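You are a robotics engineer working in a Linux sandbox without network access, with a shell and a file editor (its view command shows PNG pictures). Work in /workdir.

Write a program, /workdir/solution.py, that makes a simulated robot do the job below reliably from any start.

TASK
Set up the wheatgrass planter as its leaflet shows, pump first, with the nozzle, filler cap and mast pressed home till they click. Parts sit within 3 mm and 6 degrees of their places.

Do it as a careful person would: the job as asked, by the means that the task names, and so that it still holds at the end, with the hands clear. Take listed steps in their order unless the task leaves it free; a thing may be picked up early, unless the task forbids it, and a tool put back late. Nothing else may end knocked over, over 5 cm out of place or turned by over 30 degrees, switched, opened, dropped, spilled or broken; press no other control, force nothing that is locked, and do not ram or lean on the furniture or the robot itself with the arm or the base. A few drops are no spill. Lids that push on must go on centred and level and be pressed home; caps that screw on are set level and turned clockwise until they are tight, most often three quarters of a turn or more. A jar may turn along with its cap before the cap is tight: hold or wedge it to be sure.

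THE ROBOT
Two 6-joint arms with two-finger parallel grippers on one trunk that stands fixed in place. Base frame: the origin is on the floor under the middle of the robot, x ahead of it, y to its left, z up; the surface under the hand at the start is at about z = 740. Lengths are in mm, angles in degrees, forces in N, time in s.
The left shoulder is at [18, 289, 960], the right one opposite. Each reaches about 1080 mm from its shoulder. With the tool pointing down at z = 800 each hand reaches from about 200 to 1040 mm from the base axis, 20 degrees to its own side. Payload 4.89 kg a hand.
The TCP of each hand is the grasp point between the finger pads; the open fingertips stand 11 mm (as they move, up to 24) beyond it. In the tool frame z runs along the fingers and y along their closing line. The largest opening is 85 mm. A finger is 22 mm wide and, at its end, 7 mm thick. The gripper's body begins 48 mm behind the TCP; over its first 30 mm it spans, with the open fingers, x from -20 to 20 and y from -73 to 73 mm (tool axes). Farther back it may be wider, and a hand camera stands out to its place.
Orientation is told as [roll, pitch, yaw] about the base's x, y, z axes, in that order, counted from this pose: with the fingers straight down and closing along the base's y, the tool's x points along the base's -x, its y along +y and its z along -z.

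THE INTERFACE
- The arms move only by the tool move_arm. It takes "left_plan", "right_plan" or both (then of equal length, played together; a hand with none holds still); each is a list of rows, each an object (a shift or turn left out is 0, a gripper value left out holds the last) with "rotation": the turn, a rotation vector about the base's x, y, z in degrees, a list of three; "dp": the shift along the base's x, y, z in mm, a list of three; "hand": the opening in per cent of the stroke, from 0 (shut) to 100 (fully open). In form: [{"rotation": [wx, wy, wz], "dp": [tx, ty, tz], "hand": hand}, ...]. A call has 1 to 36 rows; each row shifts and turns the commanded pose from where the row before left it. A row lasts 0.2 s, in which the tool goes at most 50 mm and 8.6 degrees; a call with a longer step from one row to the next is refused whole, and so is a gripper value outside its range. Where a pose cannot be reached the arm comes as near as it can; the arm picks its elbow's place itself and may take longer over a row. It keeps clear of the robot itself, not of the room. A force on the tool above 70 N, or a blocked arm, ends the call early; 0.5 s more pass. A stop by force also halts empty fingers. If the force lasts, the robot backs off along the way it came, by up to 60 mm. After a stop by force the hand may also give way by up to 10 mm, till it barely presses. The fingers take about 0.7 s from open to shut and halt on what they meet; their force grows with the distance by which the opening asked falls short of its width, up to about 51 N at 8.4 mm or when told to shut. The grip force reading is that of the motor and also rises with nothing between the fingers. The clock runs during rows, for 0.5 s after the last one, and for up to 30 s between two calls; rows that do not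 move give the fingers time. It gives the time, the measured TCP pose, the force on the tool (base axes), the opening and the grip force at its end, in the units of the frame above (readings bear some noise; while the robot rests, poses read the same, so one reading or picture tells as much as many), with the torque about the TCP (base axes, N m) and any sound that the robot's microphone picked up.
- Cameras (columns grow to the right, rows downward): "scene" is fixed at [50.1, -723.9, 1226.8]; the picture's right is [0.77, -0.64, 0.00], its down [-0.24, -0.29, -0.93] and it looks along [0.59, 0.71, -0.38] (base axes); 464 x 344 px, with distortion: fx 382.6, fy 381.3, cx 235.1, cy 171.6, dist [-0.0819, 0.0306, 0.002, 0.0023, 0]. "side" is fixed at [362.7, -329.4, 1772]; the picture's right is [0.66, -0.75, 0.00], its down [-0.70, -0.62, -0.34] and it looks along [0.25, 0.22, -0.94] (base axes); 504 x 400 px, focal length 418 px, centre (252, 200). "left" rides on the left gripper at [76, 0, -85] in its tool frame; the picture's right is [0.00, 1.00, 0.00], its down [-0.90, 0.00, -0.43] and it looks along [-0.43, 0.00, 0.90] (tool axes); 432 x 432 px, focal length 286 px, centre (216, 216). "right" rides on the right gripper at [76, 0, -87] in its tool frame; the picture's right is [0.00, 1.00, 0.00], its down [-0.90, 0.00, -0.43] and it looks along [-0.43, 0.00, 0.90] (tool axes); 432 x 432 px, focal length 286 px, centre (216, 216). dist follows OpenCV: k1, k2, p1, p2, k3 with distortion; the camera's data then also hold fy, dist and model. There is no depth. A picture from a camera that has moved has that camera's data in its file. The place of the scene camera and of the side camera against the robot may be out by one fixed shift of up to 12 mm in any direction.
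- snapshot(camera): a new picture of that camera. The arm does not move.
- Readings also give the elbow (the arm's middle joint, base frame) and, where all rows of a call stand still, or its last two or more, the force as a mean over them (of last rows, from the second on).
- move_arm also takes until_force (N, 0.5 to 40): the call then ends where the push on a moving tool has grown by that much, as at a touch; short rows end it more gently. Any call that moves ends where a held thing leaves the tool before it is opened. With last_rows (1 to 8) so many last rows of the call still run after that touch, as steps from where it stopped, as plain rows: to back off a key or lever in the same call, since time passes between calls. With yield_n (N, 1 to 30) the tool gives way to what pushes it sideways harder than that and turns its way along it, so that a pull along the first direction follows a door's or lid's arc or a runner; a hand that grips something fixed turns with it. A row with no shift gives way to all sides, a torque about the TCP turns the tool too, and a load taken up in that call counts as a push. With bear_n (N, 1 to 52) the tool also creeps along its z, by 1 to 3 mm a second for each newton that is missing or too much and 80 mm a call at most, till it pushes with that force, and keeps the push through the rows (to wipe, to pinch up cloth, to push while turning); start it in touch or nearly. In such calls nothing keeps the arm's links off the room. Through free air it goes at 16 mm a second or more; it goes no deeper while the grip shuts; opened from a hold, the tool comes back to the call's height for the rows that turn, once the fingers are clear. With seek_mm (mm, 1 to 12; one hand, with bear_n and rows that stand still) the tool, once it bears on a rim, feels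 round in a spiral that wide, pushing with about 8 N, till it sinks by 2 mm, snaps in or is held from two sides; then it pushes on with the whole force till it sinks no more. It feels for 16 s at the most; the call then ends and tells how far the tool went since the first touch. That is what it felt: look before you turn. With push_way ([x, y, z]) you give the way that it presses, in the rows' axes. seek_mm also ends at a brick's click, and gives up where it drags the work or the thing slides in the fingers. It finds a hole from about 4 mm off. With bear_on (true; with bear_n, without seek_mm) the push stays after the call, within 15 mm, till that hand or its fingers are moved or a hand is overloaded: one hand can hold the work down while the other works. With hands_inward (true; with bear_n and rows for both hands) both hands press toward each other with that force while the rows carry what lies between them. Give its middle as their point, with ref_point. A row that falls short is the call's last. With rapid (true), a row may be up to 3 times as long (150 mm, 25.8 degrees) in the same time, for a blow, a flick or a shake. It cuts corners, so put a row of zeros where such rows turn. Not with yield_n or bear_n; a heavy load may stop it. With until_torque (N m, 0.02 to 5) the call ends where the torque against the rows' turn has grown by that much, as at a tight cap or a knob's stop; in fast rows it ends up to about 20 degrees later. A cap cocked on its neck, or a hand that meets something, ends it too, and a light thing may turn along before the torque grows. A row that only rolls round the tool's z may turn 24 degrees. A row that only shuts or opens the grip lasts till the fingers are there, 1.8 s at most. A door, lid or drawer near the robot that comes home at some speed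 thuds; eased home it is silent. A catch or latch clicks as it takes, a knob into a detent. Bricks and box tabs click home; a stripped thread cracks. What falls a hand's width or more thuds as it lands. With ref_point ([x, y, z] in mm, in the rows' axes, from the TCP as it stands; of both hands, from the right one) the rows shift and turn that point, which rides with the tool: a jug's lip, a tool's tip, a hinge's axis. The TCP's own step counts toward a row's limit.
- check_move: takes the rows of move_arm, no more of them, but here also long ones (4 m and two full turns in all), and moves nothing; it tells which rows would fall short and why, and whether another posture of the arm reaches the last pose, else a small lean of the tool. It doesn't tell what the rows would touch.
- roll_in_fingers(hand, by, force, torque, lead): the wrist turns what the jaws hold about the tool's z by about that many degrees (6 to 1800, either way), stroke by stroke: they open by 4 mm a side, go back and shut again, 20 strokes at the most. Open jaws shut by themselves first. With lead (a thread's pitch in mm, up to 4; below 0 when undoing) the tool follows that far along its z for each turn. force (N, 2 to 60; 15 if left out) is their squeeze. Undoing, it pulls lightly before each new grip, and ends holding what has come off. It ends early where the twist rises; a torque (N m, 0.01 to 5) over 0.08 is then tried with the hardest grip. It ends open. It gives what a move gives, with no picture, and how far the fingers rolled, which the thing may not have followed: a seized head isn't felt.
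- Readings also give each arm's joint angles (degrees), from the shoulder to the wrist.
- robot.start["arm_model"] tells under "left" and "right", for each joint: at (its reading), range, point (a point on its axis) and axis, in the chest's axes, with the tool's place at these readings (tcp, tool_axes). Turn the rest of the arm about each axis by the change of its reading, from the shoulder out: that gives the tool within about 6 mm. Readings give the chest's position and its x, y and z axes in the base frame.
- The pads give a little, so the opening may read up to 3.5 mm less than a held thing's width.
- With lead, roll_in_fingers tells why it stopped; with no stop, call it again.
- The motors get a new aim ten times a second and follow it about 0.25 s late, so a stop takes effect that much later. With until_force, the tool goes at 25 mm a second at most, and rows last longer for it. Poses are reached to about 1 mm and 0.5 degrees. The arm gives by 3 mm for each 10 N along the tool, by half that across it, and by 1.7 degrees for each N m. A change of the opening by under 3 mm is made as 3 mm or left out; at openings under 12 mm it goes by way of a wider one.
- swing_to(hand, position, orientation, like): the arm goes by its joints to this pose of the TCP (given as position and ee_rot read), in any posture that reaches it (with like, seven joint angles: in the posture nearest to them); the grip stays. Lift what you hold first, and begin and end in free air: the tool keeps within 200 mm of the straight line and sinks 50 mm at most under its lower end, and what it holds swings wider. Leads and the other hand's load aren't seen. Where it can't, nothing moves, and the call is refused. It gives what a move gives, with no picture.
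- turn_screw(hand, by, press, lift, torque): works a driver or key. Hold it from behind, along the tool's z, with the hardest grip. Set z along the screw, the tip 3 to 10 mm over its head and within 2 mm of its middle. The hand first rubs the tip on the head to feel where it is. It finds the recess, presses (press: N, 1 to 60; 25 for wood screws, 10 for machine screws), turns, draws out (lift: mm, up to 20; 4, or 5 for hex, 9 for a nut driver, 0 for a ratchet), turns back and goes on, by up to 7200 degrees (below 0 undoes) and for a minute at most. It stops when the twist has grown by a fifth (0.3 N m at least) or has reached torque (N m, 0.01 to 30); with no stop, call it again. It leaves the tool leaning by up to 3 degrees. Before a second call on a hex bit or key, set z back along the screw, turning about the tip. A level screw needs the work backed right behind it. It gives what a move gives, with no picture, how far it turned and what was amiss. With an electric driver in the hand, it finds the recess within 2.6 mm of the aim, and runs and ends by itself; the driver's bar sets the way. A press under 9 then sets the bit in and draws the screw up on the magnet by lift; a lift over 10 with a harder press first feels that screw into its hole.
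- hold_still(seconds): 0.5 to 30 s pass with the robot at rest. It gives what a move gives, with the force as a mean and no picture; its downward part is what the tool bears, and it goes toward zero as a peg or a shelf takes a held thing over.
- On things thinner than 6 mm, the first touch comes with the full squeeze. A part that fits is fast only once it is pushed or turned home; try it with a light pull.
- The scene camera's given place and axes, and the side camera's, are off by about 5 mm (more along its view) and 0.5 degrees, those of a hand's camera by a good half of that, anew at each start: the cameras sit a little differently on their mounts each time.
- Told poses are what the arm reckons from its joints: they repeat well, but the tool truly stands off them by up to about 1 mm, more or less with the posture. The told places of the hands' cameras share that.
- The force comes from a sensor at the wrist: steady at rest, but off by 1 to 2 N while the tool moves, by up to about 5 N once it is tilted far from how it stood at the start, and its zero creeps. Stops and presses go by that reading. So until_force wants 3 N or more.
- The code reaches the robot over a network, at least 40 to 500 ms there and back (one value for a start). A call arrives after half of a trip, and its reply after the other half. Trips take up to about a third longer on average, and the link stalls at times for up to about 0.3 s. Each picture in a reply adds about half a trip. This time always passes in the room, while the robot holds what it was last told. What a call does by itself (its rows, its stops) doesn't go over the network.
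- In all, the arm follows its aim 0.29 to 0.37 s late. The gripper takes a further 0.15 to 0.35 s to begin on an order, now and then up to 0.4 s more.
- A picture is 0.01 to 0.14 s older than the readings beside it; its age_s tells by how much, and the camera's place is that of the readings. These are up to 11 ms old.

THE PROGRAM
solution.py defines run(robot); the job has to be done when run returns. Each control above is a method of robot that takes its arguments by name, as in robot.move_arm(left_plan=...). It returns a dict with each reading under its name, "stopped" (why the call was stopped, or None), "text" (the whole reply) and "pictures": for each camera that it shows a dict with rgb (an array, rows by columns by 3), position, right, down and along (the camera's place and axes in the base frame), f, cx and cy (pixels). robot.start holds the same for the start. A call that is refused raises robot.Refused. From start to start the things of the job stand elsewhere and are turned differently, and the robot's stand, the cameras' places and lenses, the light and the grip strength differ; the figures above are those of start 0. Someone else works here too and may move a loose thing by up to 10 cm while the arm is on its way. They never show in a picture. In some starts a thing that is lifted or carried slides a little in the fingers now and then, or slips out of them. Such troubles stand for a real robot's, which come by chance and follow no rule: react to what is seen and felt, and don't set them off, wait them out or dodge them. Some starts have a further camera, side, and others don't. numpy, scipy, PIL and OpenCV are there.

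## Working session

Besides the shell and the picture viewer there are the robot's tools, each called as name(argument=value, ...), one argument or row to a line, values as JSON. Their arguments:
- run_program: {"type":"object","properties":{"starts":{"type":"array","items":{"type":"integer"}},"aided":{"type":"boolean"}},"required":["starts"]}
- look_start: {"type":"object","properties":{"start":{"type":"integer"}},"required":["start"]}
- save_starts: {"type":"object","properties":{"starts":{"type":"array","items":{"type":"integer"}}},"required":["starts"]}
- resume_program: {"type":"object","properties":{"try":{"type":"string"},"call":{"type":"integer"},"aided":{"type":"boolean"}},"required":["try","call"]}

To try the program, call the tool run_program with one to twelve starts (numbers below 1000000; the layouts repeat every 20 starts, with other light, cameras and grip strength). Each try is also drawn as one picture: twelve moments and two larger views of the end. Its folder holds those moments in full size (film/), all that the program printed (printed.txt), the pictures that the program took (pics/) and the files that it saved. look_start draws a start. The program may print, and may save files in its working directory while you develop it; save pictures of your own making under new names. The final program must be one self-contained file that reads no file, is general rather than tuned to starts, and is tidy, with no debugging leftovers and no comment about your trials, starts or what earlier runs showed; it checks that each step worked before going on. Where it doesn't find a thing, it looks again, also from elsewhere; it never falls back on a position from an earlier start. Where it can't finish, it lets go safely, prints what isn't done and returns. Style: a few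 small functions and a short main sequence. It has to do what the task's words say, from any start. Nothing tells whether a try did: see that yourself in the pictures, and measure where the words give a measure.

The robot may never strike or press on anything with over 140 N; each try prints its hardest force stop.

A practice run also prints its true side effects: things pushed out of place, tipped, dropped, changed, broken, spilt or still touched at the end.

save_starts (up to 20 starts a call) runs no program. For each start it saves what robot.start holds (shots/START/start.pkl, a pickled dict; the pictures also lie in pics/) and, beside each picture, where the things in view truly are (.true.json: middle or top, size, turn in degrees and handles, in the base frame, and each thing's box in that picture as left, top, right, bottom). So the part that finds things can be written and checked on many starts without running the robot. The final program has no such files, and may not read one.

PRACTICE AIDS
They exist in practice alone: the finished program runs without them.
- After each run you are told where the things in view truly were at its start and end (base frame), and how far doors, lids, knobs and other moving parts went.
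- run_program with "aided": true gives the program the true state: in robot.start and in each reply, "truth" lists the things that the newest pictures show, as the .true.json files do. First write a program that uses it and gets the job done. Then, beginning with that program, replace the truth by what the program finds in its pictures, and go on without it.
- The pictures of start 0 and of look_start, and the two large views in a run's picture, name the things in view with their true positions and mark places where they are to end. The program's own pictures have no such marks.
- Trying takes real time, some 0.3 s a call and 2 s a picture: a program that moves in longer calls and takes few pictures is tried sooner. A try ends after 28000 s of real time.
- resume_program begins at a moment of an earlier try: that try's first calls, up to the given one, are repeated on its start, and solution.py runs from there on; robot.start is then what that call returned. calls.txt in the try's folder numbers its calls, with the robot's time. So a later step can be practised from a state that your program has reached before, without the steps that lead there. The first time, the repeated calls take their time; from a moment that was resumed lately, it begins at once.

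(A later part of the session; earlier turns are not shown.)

View /workdir/v/a.png

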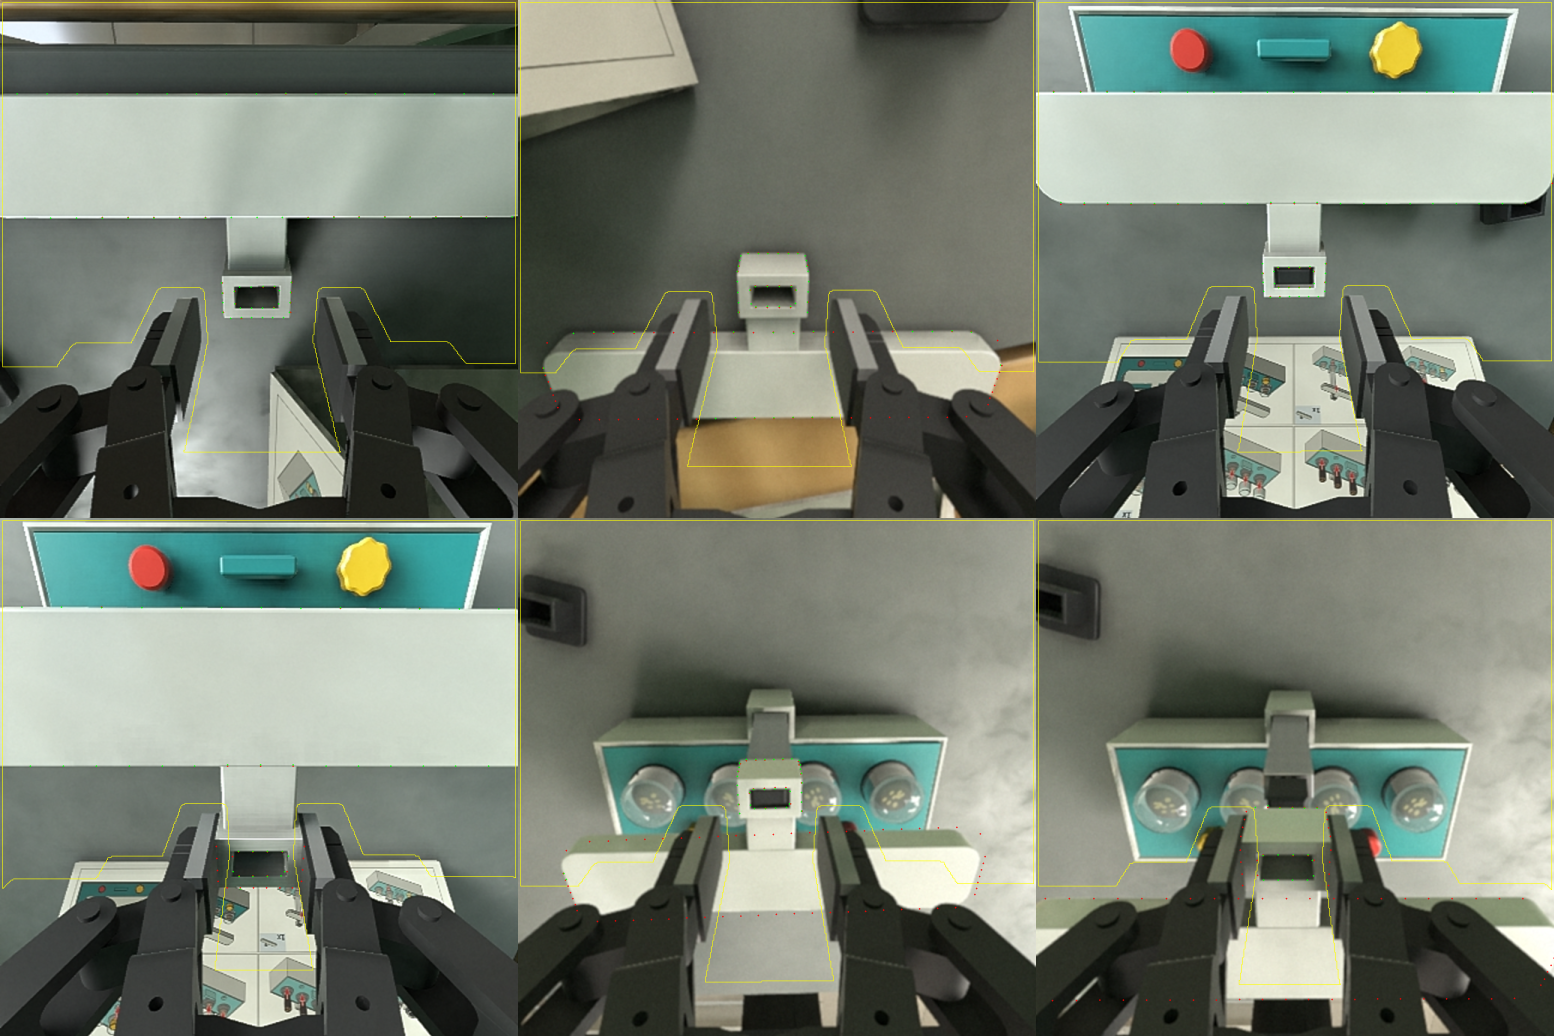

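```bash
cd /workdir && cat build.sh && cat src/a_shapes.py src/b_vision.py
```

```text
#!/bin/sh
cd /workdir; if [ "$1" = final ]; then cat src/[a-y]_*.py > solution.py; else cat src/[a-z]_*.py > solution.py; fi; python3 -m py_compile solution.py && wc -l solution.py
"""Sets up the wheatgrass planter as its leaflet shows.

The hand cameras are calibrated on the deck. Every part is then found by its outline, taken,
checked in the fingers, set in its place by touch and checked once more. Lengths are in mm,
angles in degrees; poses are 4 x 4 matrices in the base frame.
"""
from dataclasses import dataclass

import cv2
import numpy as np
from scipy.optimize import least_squares
from scipy.spatial.transform import Rotation

UP = np.array([0., 0., 1.])


class Trouble(Exception):
    """A step did not work."""


# ---------------------------------------------------------------- poses

def pose(position=(0, 0, 0), yaw=0., turn=(0, 0, 0)):
    """The pose at a position, turned by yaw and then by a rotation vector."""
    matrix = np.eye(4)
    rotation = Rotation.from_rotvec(turn, degrees=True) * Rotation.from_euler('z', yaw, degrees=True)
    matrix[:3, :3], matrix[:3, 3] = rotation.as_matrix(), position
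    return matrix


def moved(at, shift=(0, 0, 0), turn=(0, 0, 0)):
    """A pose shifted and turned about its own origin, along the base's axes."""
    matrix = pose(turn=turn) @ at
    matrix[:3, 3] = at[:3, 3] + shift
    return matrix


def apply(at, points):
    return np.asarray(points) @ at[:3, :3].T + at[:3, 3]


def yaw_of(at):
    return np.degrees(np.arctan2(at[1, 0] - at[0, 1], at[0, 0] + at[1, 1]))


def tilt_of(at):
    return np.degrees(np.arccos(np.clip(at[2, 2], -1, 1)))


def wrap(angle, period=360):
    return (angle + period / 2) % period - period / 2


def apart(a, b):
    """The level distance between two poses."""
    return np.linalg.norm(a[:2, 3] - b[:2, 3])


def unit(vectors):
    return vectors / np.maximum(np.linalg.norm(vectors, axis=-1, keepdims=True), 1e-9)


# ---------------------------------------------------------------- shapes
# A shape is a table of points on a thing's edges. Each row holds a point, the normals of the two
# faces that meet there and the thing's tone. A point lies on the outline seen by a camera if just
# one of its two faces looks at that camera.

# For each tone: the mix of red, green and blue that falls at its outline, a clear fall relative
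# to the brightness, its chroma (two values), the spread of that, and its range of brightness.
TONES = {
    'black': (-.33, -.33, -.33, .55, 0, 0, .13, 0, .75),
    'white': (.33, .33, .33, .25, 0, .01, .09, .7, 9),
    'clear': (-1, 1, 1, .14, -.05, -.04, .035, .4, 9),
    'brown': (.5, -.3, -1.2, .55, .2, .24, .18, 0, 9),
    'red': (1, -.6, -.4, .5, 1, .58, .5, 0, 9),
    'yellow': (.5, .5, -1, .4, .18, .75, .3, 0, 9),
    'blue': (-.7, -.3, 1, .4, -.28, -.66, .27, 0, 9),
    'teal': (-1, .5, .5, .35, -.62, -.34, .28, 0, 9),
}
TONE_TABLE = np.array(list(TONES.values()))


def edge_rows(points, first, second, tone):
    points, first, second = np.broadcast_arrays(points, first, second)
    index = np.full((len(points), 1), list(TONES).index(tone))
    return np.hstack([points, unit(first), unit(second), index])


def lathe(profile, tone, walls=(), at=(0, 0), hole=False, count=28):
    """A convex round body (or a round hole) from (radius, height) pairs listed from below.

    walls numbers the stretches of the profile that are true surfaces.
    """
    def ring(radius, height, shift=0.):
        angle = (np.arange(count) + shift) * 2 * np.pi / count
        return np.stack([radius * np.cos(angle), radius * np.sin(angle), np.full(count, height)], 1)

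    steps = np.diff(np.array(profile, float), axis=0)
    faces = [(0, -1)] + [(-dz if hole else dz, -dr) for dr, dz in steps] + [(0, 1)]
    rows = [edge_rows(ring(*corner), ring(*faces[i]), ring(*faces[i + 1]), tone)
            for i, corner in enumerate(profile)]
    for i in walls:
        count_along = max(1, int(steps[i, 1] / 6))
        for share in (np.arange(count_along) + .5) / count_along:
            rows.append(edge_rows(ring(*(profile[i] + share * steps[i])), ring(*faces[i + 1], -.5),
                                  ring(*faces[i + 1], .5), tone))
    rows = np.vstack(rows)
    rows[:, :2] += at
    return rows


def block(size, heights, tone, at=(0, 0), flat=False, corner=2.):
    """A box between two heights; a flat one is just its top face, seen against anything."""
    half = np.array([size[0], size[1], heights[1] - heights[0]]) / 2
    middle, axes, rows = np.array([*at, np.mean(heights)]), np.eye(3), []
    for along, a, b in ((0, 1, 2), (1, 0, 2), (2, 0, 1))[:2 if flat else 3]:
        reach = max(half[along] - corner, 0)
        offsets = np.linspace(-reach, reach, int(np.clip(reach / 2, 1, 20)) + 1)[:, None] * axes[along]
        for first in (axes[a], -axes[a]):
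            for second in (axes[b], -axes[b])[:1 if flat else 2]:
                normals = (UP + first / 5, first / 5 - UP) if flat else (first, second)
                rows.append(edge_rows(middle + (first + second) * half + offsets, *normals, tone))
    return np.vstack(rows)


def placed(shape, at):
    turn = at[:3, :3].T
    return np.hstack([apply(at, shape[:, :3]), shape[:, 3:6] @ turn, shape[:, 6:9] @ turn, shape[:, 9:]])


# ---------------------------------------------------------------- the kit
# The planter's frame: x to its back, y to its left, z up from the table under the tank's middle.
# A part's frame is parallel to that, with the origin under the part.

POT_HOLES = [(14, -96), (14, -32), (14, 32), (14, 96)]
CAP_HOLE, FLOAT_HOLE, CRADLE, SOCKET, HANDLE = (-32, 64), (-32, -64), (-24, 0), (69, 0), (-32, 0)

TENON = block((10, 18), (142.4, 162.2), 'black')
BOSS = block((26, 36), (0, 70), 'white', SOCKET, flat=True)
RIM = np.vstack([block((112, 280), (0, 70), 'white', flat=True, corner=4), BOSS[BOSS[:, 0] > 60],
                 block((15, 25.4), (0, 67.7), 'black', SOCKET, flat=True)])
DECK = np.vstack([block((102, 270), (0, 8), 'teal', corner=4),
                  lathe([(10.5, 0), (10.5, 8)], 'teal', at=CAP_HOLE, hole=True, count=20),
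                  lathe([(8.6, 0), (8.6, 8)], 'teal', at=FLOAT_HOLE, hole=True, count=20),
                  *[lathe([(17.5, 0), (17.5, 8)], 'teal', at=at, hole=True) for at in POT_HOLES]])
HOOD = np.vstack([block((44, 220), (0, 16), 'white', (-55, 0), corner=9),
                  block((10.6, 18.6), (0, 19.5), 'black', flat=True)])


@dataclass
class Kind:
    """How a part looks and how it is handled."""
    shape: np.ndarray
    spots: list             # points on it, each with the tone there
    height: float
    width: float = 0        # between the fingers
    grip: tuple = (0, 0, 0)  # where the fingertips go
    squeeze: float = 3      # by how much the opening asked falls short of the width
    entry: float = 0        # how far over its seat it first can touch
    clicks: bool = False
    period: int = 0         # it looks the same after this turn; 0 if it is round
    grip_yaw: int = 0
    step: float = 4         # the grid on which it is searched for


KINDS = {
    'tank': Kind(RIM, [((*SOCKET, 68), 'black')], 70, period=360, step=7),
    'pump': Kind(block((26, 36), (0, 27), 'black'), [((0, 0, 14), 'black')],
                 38, 36, (0, 0, 12), 6, 6, period=180),
    'nozzle': Kind(lathe([(9, 0), (10.7, 13), (10.7, 21.3)], 'blue', walls=[1]), [((0, 0, 14), 'blue')],
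                   22, 21.4, (0, 0, 7), 9, 10, clicks=True),
    'deck': Kind(DECK, [((0, 0, 8), 'teal'), ((0, 125, 8), 'teal'), ((0, -125, 8), 'teal')],
                 30, 10, (*HANDLE, 12), 10, 8, period=360, grip_yaw=90, step=8),
    'pot': Kind(lathe([(13, 0), (23, 30), (23, 32.5), (17.3, 43)], 'black'), [((0, 0, 30), 'black')],
                43, 34.6, (0, 0, 35), 3, 30),
    'pod': Kind(lathe([(10.3, 0), (12.6, 48)], 'brown', walls=[0]), [((0, 0, 24), 'brown')],
                49, 25, (0, 0, 39), 2.5, 40),
    'dome': Kind(lathe([(20.7, 0), (20.7, 25), (16, 31), (8, 34)], 'clear', walls=[0, 1]), [((0, 0, 20), 'clear')],
                 34, 41.4, (0, 0, 10), 3, 10),
    'float': Kind(lathe([(11.2, 38.5), (11.2, 53.3)], 'red', walls=[0]), [((0, 0, 46), 'red')],
                  54, 22.4, (0, 0, 41), 4, 38),
    'cap': Kind(lathe([(14, 8), (14, 22.3)], 'yellow', walls=[0]), [((0, 0, 15), 'yellow')],
                23, 28.5, (0, 0, 11), 9, 8, clicks=True),
    'mast': Kind(np.vstack([TENON, block((48, 48), (0, 6), 'black', corner=6)]), [((0, 0, 157), 'black')],
                 162, 24, (0, 0, 105), 9, 48, clicks=True, period=180),
    'hood': Kind(HOOD, [((0, 0, 19), 'black'), ((-55, 60, 16), 'white'), ((-55, -60, 16), 'white')],
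                 21, 29, (0, 0, 3), 9, 20, period=360, step=6),
}

# The leaflet's steps: each part and its seat in the planter's frame.
STEPS = [('pump', (*CRADLE, 5)), ('nozzle', (*CRADLE, 33)), ('deck', (0, 0, 62)),
         *[(name, (*hole, height)) for name, height in (('pot', 40), ('pod', 43), ('dome', 73)) for hole in POT_HOLES],
         ('float', (*FLOAT_HOLE, 32)), ('cap', (*CAP_HOLE, 62)), ('mast', (*SOCKET, 21)), ('hood', (*SOCKET, 163.4))]


def fingertip(opening):
    """How far the fingertips stand beyond the TCP."""
    return np.sqrt(57 ** 2 - (opening / 2 - 6) ** 2) - 32.8


def hand_boxes(opening):
    """The hand as boxes (least and greatest x, y, z) in the frame of its pose, z pointing up."""
    gap, tip = opening / 2, -fingertip(opening)
    sides = [(-11, 11, gap, gap + 14, tip, tip + 50), (-19, 19, gap + 2, gap + 24, tip + 40, 50),
             (-19, 19, gap + 2, min(gap + 44, 75), tip + 48, 60)]
    mirrored = [(x0, x1, -y1, -y0, z0, z1) for x0, x1, y0, y1, z0, z1 in sides]
    return np.array(sides + mirrored + [(-20, 20, -73, 73, 48, 80), (-100, 0, -25, 25, 68, 120),
                                        (-45, 45, -45, 45, 78, 250)])


def corners(box):
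    return np.array([(x, y, z) for x in box[:2] for y in box[2:4] for z in box[4:]])


# ---------------------------------------------------------------- seeing

def balanced(rgb):
    """The picture scaled so that the grey of the table is neutral and about 1."""
    image = rgb.astype(np.float32) + 1
    pixels = cv2.blur(image, (5, 5))[::4, ::4].reshape(-1, 3)
    pixels = pixels[(pixels.min(1) > 45) & (pixels.max(1) < 245)]
    casts, cast = np.log(pixels / pixels[:, 1:2]), np.zeros(3)
    for width in (.3, .15, .08, .05):
        distance = np.abs(casts - cast).max(1)
        grey = distance <= max(width, np.percentile(distance, 5))
        cast = np.median(casts[grey], 0)
    return (image / np.exp(cast) / np.median(pixels[grey, 1])).astype(np.float32)


class View:
    """A picture of a hand's camera, with the pose of the hand at that time."""

    def __init__(self, picture, hand, opening, mount):
        self.hand, self.opening = hand, opening
        self.focal, self.centre = picture['f'], np.array([picture['cx'], picture['cy']])
        self.told = pose(picture['position'])
        axes = np.stack([picture[axis] for axis in ('right', 'down', 'along')], 1)
        self.told[:3, :3] = Rotation.from_matrix(axes).as_matrix()
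        self.image = cv2.GaussianBlur(balanced(picture['rgb']), (0, 0), .6)
        self.size = np.array(self.image.shape[1::-1])
        self.remount(mount)

    def mounted(self, mount):
        return self.told @ pose(mount[:3], turn=mount[3:])

    def remount(self, mount):
        """Corrects the camera's pose by the error of its mount and masks the fingers."""
        self.camera = self.mounted(mount)
        self.free = np.zeros(self.image.shape[:2], np.uint8)
        self.free[2:-2, 2:-2] = 1
        for box in hand_boxes(self.opening)[:7]:
            self.hide(apply(self.hand, corners(box)))

    def hide(self, points):
        hull = cv2.convexHull(self.project(points).round().astype(np.int32))
        cv2.fillConvexPoly(self.free, hull, 0)
        cv2.polylines(self.free, [hull], True, 0, 5)

    def project(self, points, camera=None):
        camera = self.camera if camera is None else camera
        local = (points - camera[:3, 3]) @ camera[:3, :3]
        return self.centre + self.focal * local[..., :2] / np.maximum(local[..., 2:], 15)

    def cells(self, pixels):
        """Row and column indices; what lies outside falls on the masked border."""
        column, row = np.moveaxis(np.clip(pixels, 0, self.size - 1).astype(int), -1, 0)
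        return row, column

    def sees(self, pixels):
        return self.free[self.cells(pixels)] > 0

    def colours(self, pixels):
        return self.image[self.cells(pixels)]


def chroma(colours):
    red, green, blue = np.moveaxis(colours, -1, 0)
    return np.stack([red - green, (red + green) / 2 - blue], -1) / (colours.mean(-1)[..., None] + .15)


def likeness(colours, tones):
    """How well colours match tones (rows of TONE_TABLE), from 0 to 1."""
    distance = np.linalg.norm(chroma(colours) - tones[..., 4:6], axis=-1) / tones[..., 6]
    brightness = colours.mean(-1)
    return np.clip(3 - 2 * distance, 0, 1) * (brightness >= tones[..., 7]) * (brightness <= tones[..., 8])


def outline(shape, shifts, view):
    """For a shape at many shifts: which shift, point, outward normal and tone of outline points."""
    rays = shifts - view.camera[:3, 3]
    first, second = ((shape[:, :3] * normal).sum(1) + rays @ normal.T
                     for normal in (shape[:, 3:6], shape[:, 6:9]))
    which, row = np.nonzero(first * second < 0)
    normals = unit(np.abs(second[which, row, None]) * shape[row, 3:6]
                   + np.abs(first[which, row, None]) * shape[row, 6:9])
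    return which, shape[row, :3] + shifts[which], normals, TONE_TABLE[shape[row, 9].astype(int)]


def scores(shape, shifts, views, margin):
    """The share of a shape's outline that the views show, for each shift."""
    shown, seen = np.zeros((2, len(shifts)))
    for view in views:
        which, points, normals, tones = outline(shape, shifts, view)
        inner, outer = view.project(points - margin * normals), view.project(points + margin * normals)
        inside, outside = view.colours(inner), view.colours(outer)
        fall = ((inside - outside) * tones[:, :3]).sum(1) / (inside + outside).mean(1) * 2
        weight = (view.sees(inner) & view.sees(outer)) * unit(view.camera[:3, 3] - points)[:, 2] ** 3
        weight /= np.bincount(which)[which]
        shown += np.bincount(which, weight * likeness(inside, tones) * np.clip(fall / tones[:, 3], 0, 1),
                             len(shifts))
        seen += np.bincount(which, weight, len(shifts))
    return shown / np.maximum(seen, .25)


def score(shape, at, views, margin=2.):
    return scores(placed(shape, at), np.zeros((1, 3)), views, margin)[0]


def edges(shape, view, reach):
    """Outline points with the pixels of the edges found near them, and their normals in the picture."""
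    _, points, normals, tones = outline(shape, np.zeros((1, 3)), view)
    pixels, normals = view.project(points), unit(normals @ view.camera[:3, :2])
    widths = np.maximum(reach * view.focal / np.linalg.norm(points - view.camera[:3, 3], axis=1), 2)
    keep = view.sees(pixels + normals * widths[:, None]) & view.sees(pixels - normals * widths[:, None])
    points, pixels, normals, tones, widths = (a[keep] for a in (points, pixels, normals, tones, widths))
    if not len(points):
        return points, pixels, normals
    steps = np.arange(-widths.max() - 1, widths.max() + 1.1, .25)
    grid = (pixels[:, None] + steps[:, None] * normals[:, None] - .5).astype(np.float32)
    colours = cv2.remap(view.image, grid[..., 0], grid[..., 1], cv2.INTER_LINEAR)
    profile = (colours * tones[:, None, :3]).sum(2)
    fall, steps = profile[:, :-6] - profile[:, 6:], steps[3:-3]
    peaks = (fall >= np.roll(fall, 1, 1)) & (fall >= np.roll(fall, -1, 1)) & (np.abs(steps) < widths[:, None])
    merit = fall * peaks * (1 - .5 * (steps / widths[:, None]) ** 2)
    found = merit.max(1) > .12 * tones[:, 3] * colours.mean((1, 2))
    return points[found], (pixels + steps[merit.argmax(1), None] * normals)[found], normals[found]


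def robust(misses, start):
    return least_squares(misses, start, loss='cauchy', f_scale=.6, diff_step=None, x_scale=1., max_nfev=25).x


LEVEL = np.eye(6)[[0, 1, 5]] * 10
LOOSE = np.eye(6) * 10


def fit(shape, at, views, freedom=LEVEL, reaches=(4, 2, 1.2)):
    """The pose at which a shape's outline lies on the pictures' edges.

    Each row of freedom is a shift and a turn of the size that the pose may be out by.
    """
    def changed(amounts):
        change = amounts @ freedom
        return moved(at, change[:3], change[3:])

    amounts = np.zeros(len(freedom))
    for reach in reaches:
        now = changed(amounts)
        found = [(view, *edges(placed(shape, now), view, reach)) for view in views]

        def misses(trial):
            change = changed(trial) @ np.linalg.inv(now)
            return np.concatenate([((view.project(apply(change, points)) - pixels) * normals).sum(1) / reach
                                   for view, points, pixels, normals in found] + [trial / 2])
        amounts = robust(misses, amounts)
    return changed(amounts)


def shows(views, points, tone):
    """The share of the views in which points have a tone."""
    votes, seen = 0, 0
    for view in views:
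        pixels = view.project(points)
        weight = view.sees(pixels) * unit(view.camera[:3, 3] - points)[..., 2] ** 3
        votes, seen = votes + weight * likeness(view.colours(pixels), np.array(TONES[tone])), seen + weight
    return votes / np.maximum(seen, .1)


def stances(kind, base, sector=180):
    """The base pose of a part turned about the vertical, finely enough for a search."""
    if not kind.period:
        return [base]
    turn = min(np.degrees(1.5 * kind.step / np.abs(kind.shape[:, :2]).max()), 22.5)
    sector = min(sector, kind.period / 2)
    return [moved(base, turn=(0, 0, yaw)) for yaw in np.arange(-sector, sector, turn)]


def search(kind, bases, area, views, count=3, taken=lambda points: np.zeros(len(points), bool)):
    """The best scores and poses of a part: one of the base poses, shifted within an area."""
    grid = np.meshgrid(np.arange(*area[:2], kind.step), np.arange(*area[2:], kind.step), [0.])
    grid, hits, sifted = np.stack(grid, -1).reshape(-1, 3), [], {}
    grid = grid[~taken(grid)]
    for base in bases:
        shifts, key = grid, ()
        for point, tone in kind.spots:
            key += tuple(apply(base, point).round())
            if key not in sifted:
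                sifted[key] = shifts[shows(views, shifts + apply(base, point), tone) > .35]
            shifts = sifted[key]
        shape = placed(kind.shape, base)
        for rows in (shape[::max(1, len(shape) // 40)], shape):
            rating = scores(rows, shifts, views, kind.step * .85)
            best = np.argsort(-rating)[:max(15, 200 * count // len(bases))]
            shifts, rating = shifts[best], rating[best]
        hits += [(value, base, shift) for value, shift in zip(rating, shifts)]
    picked = []
    for _, base, shift in sorted(hits, key=lambda hit: -hit[0]):
        if len(picked) < count and all(np.linalg.norm(base[:3, 3] + shift - at[:3, 3]) > 20 for at in picked):
            picked.append(moved(base, shift))
    fitted = [fit(kind.shape, at, views, LEVEL[:3 if kind.period else 2], (kind.step * 1.2, 2.5, 1.5)) for at in picked]
    return sorted(((score(kind.shape, at, views), at) for at in fitted), key=lambda hit: -hit[0])


def around(at, reach):
    return at[0, 3] - reach, at[0, 3] + reach, at[1, 3] - reach, at[1, 3] + reach


def cluttered(views, points):
    """Which points of the table's plane no view shows as bare table."""
    bare, seen = np.zeros((2, len(points)))
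    for view in views:
        smooth = cv2.GaussianBlur(view.image, (0, 0), 1)
        shade = np.log(smooth.mean(2) + .15)
        sharp = np.hypot(cv2.Sobel(shade, -1, 1, 0), cv2.Sobel(shade, -1, 0, 1)) > .35
        busy = sharp & (view.free > 0)
        busy = cv2.morphologyEx(busy.astype(np.uint8), cv2.MORPH_CLOSE, np.ones((13, 13), np.uint8))
        pixels = view.project(points)
        weight = view.sees(pixels) * unit(view.camera[:3, 3] - points)[:, 2] ** 3
        bare, seen = bare + weight * (busy[view.cells(pixels)] == 0), seen + weight
    return (seen > 0) & (bare < .25 * seen)


def calibrate(views, deck, rise):
    """The error of a camera's mount and the deck's pose that make all views of the deck agree.

    rise is how far the deck's height may be out.
    """
    def deck_at(values):
        return moved(deck, values[6:9] * (1, 1, rise / 10), (0, 0, values[9]))

    values = np.zeros(10)
    for reach in (14, 10, 7, 4, 2.5, 1.5, 1.5):
        now = deck_at(values)
        found = [(view, *edges(placed(KINDS['deck'].shape, now), view, reach)) for view in views]

        def misses(trial):
            change = deck_at(trial) @ np.linalg.inv(now)
            return np.concatenate(
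                [((view.project(apply(change, points), view.mounted(trial[:6])) - pixels) * normals).sum(1) / reach
                 for view, points, pixels, normals in found] + [trial[:3] / 20, trial[3:6] / 2, trial[8:9] / 10])
        values = robust(misses, values)
        for view in views:
            view.remount(values[:6])
    return values[:6], deck_at(values)
```

```bash
cd /workdir && cat src/c_arm.py src/z_dev.py
```

```text
# ---------------------------------------------------------------- the arms

class Dropped(Trouble):
    """The part has left the fingers."""


class Arm:
    """One arm with its hand and camera. The hand's pose has z up and its camera towards -x."""

    def __init__(self, robot, side):
        self.robot, self.side = robot, side
        self.sign = 1 if side == 'left' else -1
        self.base = np.add(robot.start['chest position'], robot.start['arm_model'][side]['point'][0])
        self.mount = np.zeros(6)
        self.clicked = False
        self.read(robot.start)
        self.aim = self.at

    def read(self, reply):
        self.at = pose(reply[self.side + '_position'])
        self.at[:3, :3] = Rotation.from_euler('xyz', reply[self.side + '_ee_rot'], degrees=True).as_matrix()
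        self.opening, self.force = reply[self.side + '_grip_width'], reply[self.side + '_ft_force'][2]
        self.clicked |= 'snap' in str(reply.get('heard')) or 'click' in str(reply.get('heard'))

    def look(self):
        picture = self.robot.snapshot(camera=self.side)['pictures'][self.side]
        return View(picture, self.at, self.opening, self.mount)

    def wrist(self, at):
        """The wrist's bearing from the shoulder, and how far the arm is stretched to put it there."""
        offset = apply(at, (0, 0, 242)) - self.base
        level = max(np.linalg.norm(offset[:2]), 140)
        bearing = np.degrees(np.arctan2(offset[1], offset[0]) + self.sign * np.arcsin(133 / level))
        return bearing, np.hypot(np.sqrt(level ** 2 - 133 ** 2) - 100, offset[2])

    def winding(self, at):
        """The hand's yaw as the last joint reaches it."""
        bearing = self.wrist(at)[0]
        return bearing + wrap(yaw_of(at) - bearing)

    def reaches(self, at):
        bearing, stretch = self.wrist(at)
        return stretch < 808 and abs(self.winding(at) - bearing) < 165

    def drawn_in(self, at):
        """The pose, brought towards the shoulder as far as it is beyond reach."""
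        while self.wrist(at)[1] > 808:
            at = moved(at, unit((self.base - at[:3, 3]) * (1, 1, 0)) * 3)
        return at

    def between(self, start, goal, shares):
        """Poses on the way from one to another, turning the way that the last joint allows."""
        ends = np.array([[*at[:3, 3], self.winding(at),
                          *Rotation.from_matrix((at @ pose(yaw=-yaw_of(at)))[:3, :3]).as_rotvec(degrees=True)]
                         for at in (start, goal)])
        return [pose(values[:3], values[3], values[4:]) for values in ends[0] + np.outer(shares, ends[1] - ends[0])]

    def rows(self, goals, pace):
        """Rows that lead through the goals, easing into and out of each stretch."""
        path = [self.aim]
        for goal in goals:
            start = path[-1]
            turn = abs(self.winding(goal) - self.winding(start)) + np.degrees(np.linalg.norm(goal[:3, 2] - start[:3, 2]))
            count = int(1.5 * max(np.linalg.norm(goal[:3, 3] - start[:3, 3]) / pace, turn / 8)) + 1
            shares = np.arange(1, count + 1) / count
            path += self.between(start, goal, shares ** 2 * (3 - 2 * shares))
        return [{'dp': (b[:3, 3] - a[:3, 3]).tolist(),
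                 'rotation': Rotation.from_matrix(b[:3, :3] @ a[:3, :3].T).as_rotvec(degrees=True).tolist()}
                for a, b in zip(path, path[1:])]

    def play(self, rows, **options):
        """Plays rows; gives why they were stopped, if they were."""
        for first in range(0, len(rows), 36):
            reply = self.robot.move_arm(**{self.side + '_plan': rows[first:first + 36]}, **options)
            self.read(reply)
            for row in rows[first:first + 36]:
                self.aim = moved(self.aim, row.get('dp', (0, 0, 0)), row.get('rotation', (0, 0, 0)))
            astray = np.abs(self.aim - self.at).max() > 4
            if reply['stopped'] or astray or 'bear_n' in options:
                self.aim = moved(self.at, -UP * .3 * max(self.force, 0))    # the arm gives under a load
            if 'left the tool' in str(reply['stopped']):
                raise Dropped('the part slipped out of the fingers')
            if reply['stopped'] or astray:
                return reply['stopped'] or 'fell short'

    def move(self, *goals):
        if self.play(self.rows(goals, 45)) and 4 < np.abs(self.at - goals[-1]).max() < 25:
            self.play(self.rows(goals[-1:], 45))
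        if np.abs(self.at - goals[-1]).max() > 5:
            raise Trouble(f'the {self.side} arm did not get where it was sent')

    def settle(self, goal):
        """Moves to a goal and takes out the error that is left."""
        self.move(goal)
        for _ in range(2):
            if apart(self.at, goal) > .35:
                self.move(moved(self.aim, goal[:3, 3] - self.at[:3, 3]))

    def lower(self, depth, force=5):
        """Goes down by a depth at most, and tells whether it touched something on the way."""
        count = int(depth / 4) + 1
        return bool(self.play([{'dp': [0, 0, -depth / count]}] * count, until_force=force))

    def press(self, force, rows=8, **options):
        self.play([{}] * rows, bear_n=force, push_way=[0, 0, -1], **options)
        self.play(self.rows([self.at], 45))

    def open_to(self, opening):
        self.play([{'hand': float(np.clip(opening / .85, 0, 100))}])

    def rise(self, height):
        if height > self.at[2, 3]:
            self.move(self.drawn_in(moved(self.aim, UP * (height - self.aim[2, 3]))))


# ---- development harness (not in the final file)
import json as _json, time as _time, traceback as _tb, builtins as _b
_run = run
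_log = []
def print(*a):
    _log.append(' '.join(str(x) for x in a).replace('np.float64', '').replace('array', ''))
class _Spy:
    def __init__(s, robot):
        s.r, s.start, s.Refused, s.n, s.calls = robot, robot.start, robot.Refused, 0, []
    def __getattr__(s, name):
        def call(**kw):
            r = getattr(s.r, name)(**kw); s.n += 1
            keep = {k: v for k, v in r.items() if k not in ('pictures', 'text', 'chest axes', 'chest position') and 'elbow' not in k}
            s.calls.append(dict(n=s.n, name=name, log=len(_log), kw={k: (len(v) if 'plan' in k else v) for k, v in kw.items()},
                dp=[np.sum([r.get('dp', (0, 0, 0)) for r in v], 0).round(2) for k, v in kw.items() if 'plan' in k], **keep))
            if name == 'snapshot': _log.append('    [pic %d %s]' % (s.n, kw['camera']))
            if r.get('heard') or (r.get('stopped') and 'until_force' not in kw): _log.append('    [%d heard %s; stopped %s]' % (s.n, r.get('heard'), r.get('stopped')))
            return r
        return call
import pickle as _pk
_views = []
_look = Arm.look
def _look2(self):
    v = _look(self); _views.append(dict(n=self.robot.n, side=self.side, hand=self.at, opening=self.opening, mount=self.mount, room=_pk.dumps([(p.name, p.at) for p in _job[0].room.parts()]), table=_job[0].room.table)); return v
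Arm.look = _look2
_job = []
_init = Job.__init__
def _init2(self, robot):
    _init(self, robot); _job.append(self)
Job.__init__ = _init2
def run(robot):
    spy = _Spy(robot); t0 = _time.time()
    try:
        _run(spy)
    except Exception:
        _log.append(_tb.format_exc())
    _json.dump(spy.calls, open('calls.json', 'w'), default=lambda o: np.asarray(o).tolist())
    _pk.dump(dict(views=_views, mounts={a.side: a.mount for a in _job[0].arms}, clutter=_job[0].room.clutter, table=_job[0].room.table), open('views.pkl', 'wb'))
    open('log.txt', 'w').write('\n'.join(_log) + '\n')
    _b.print('\n'.join([l for l in _log if not l.startswith('    [pic')][-2:]), '| calls', spy.n, 'real %.0f s' % (_time.time() - t0))
```

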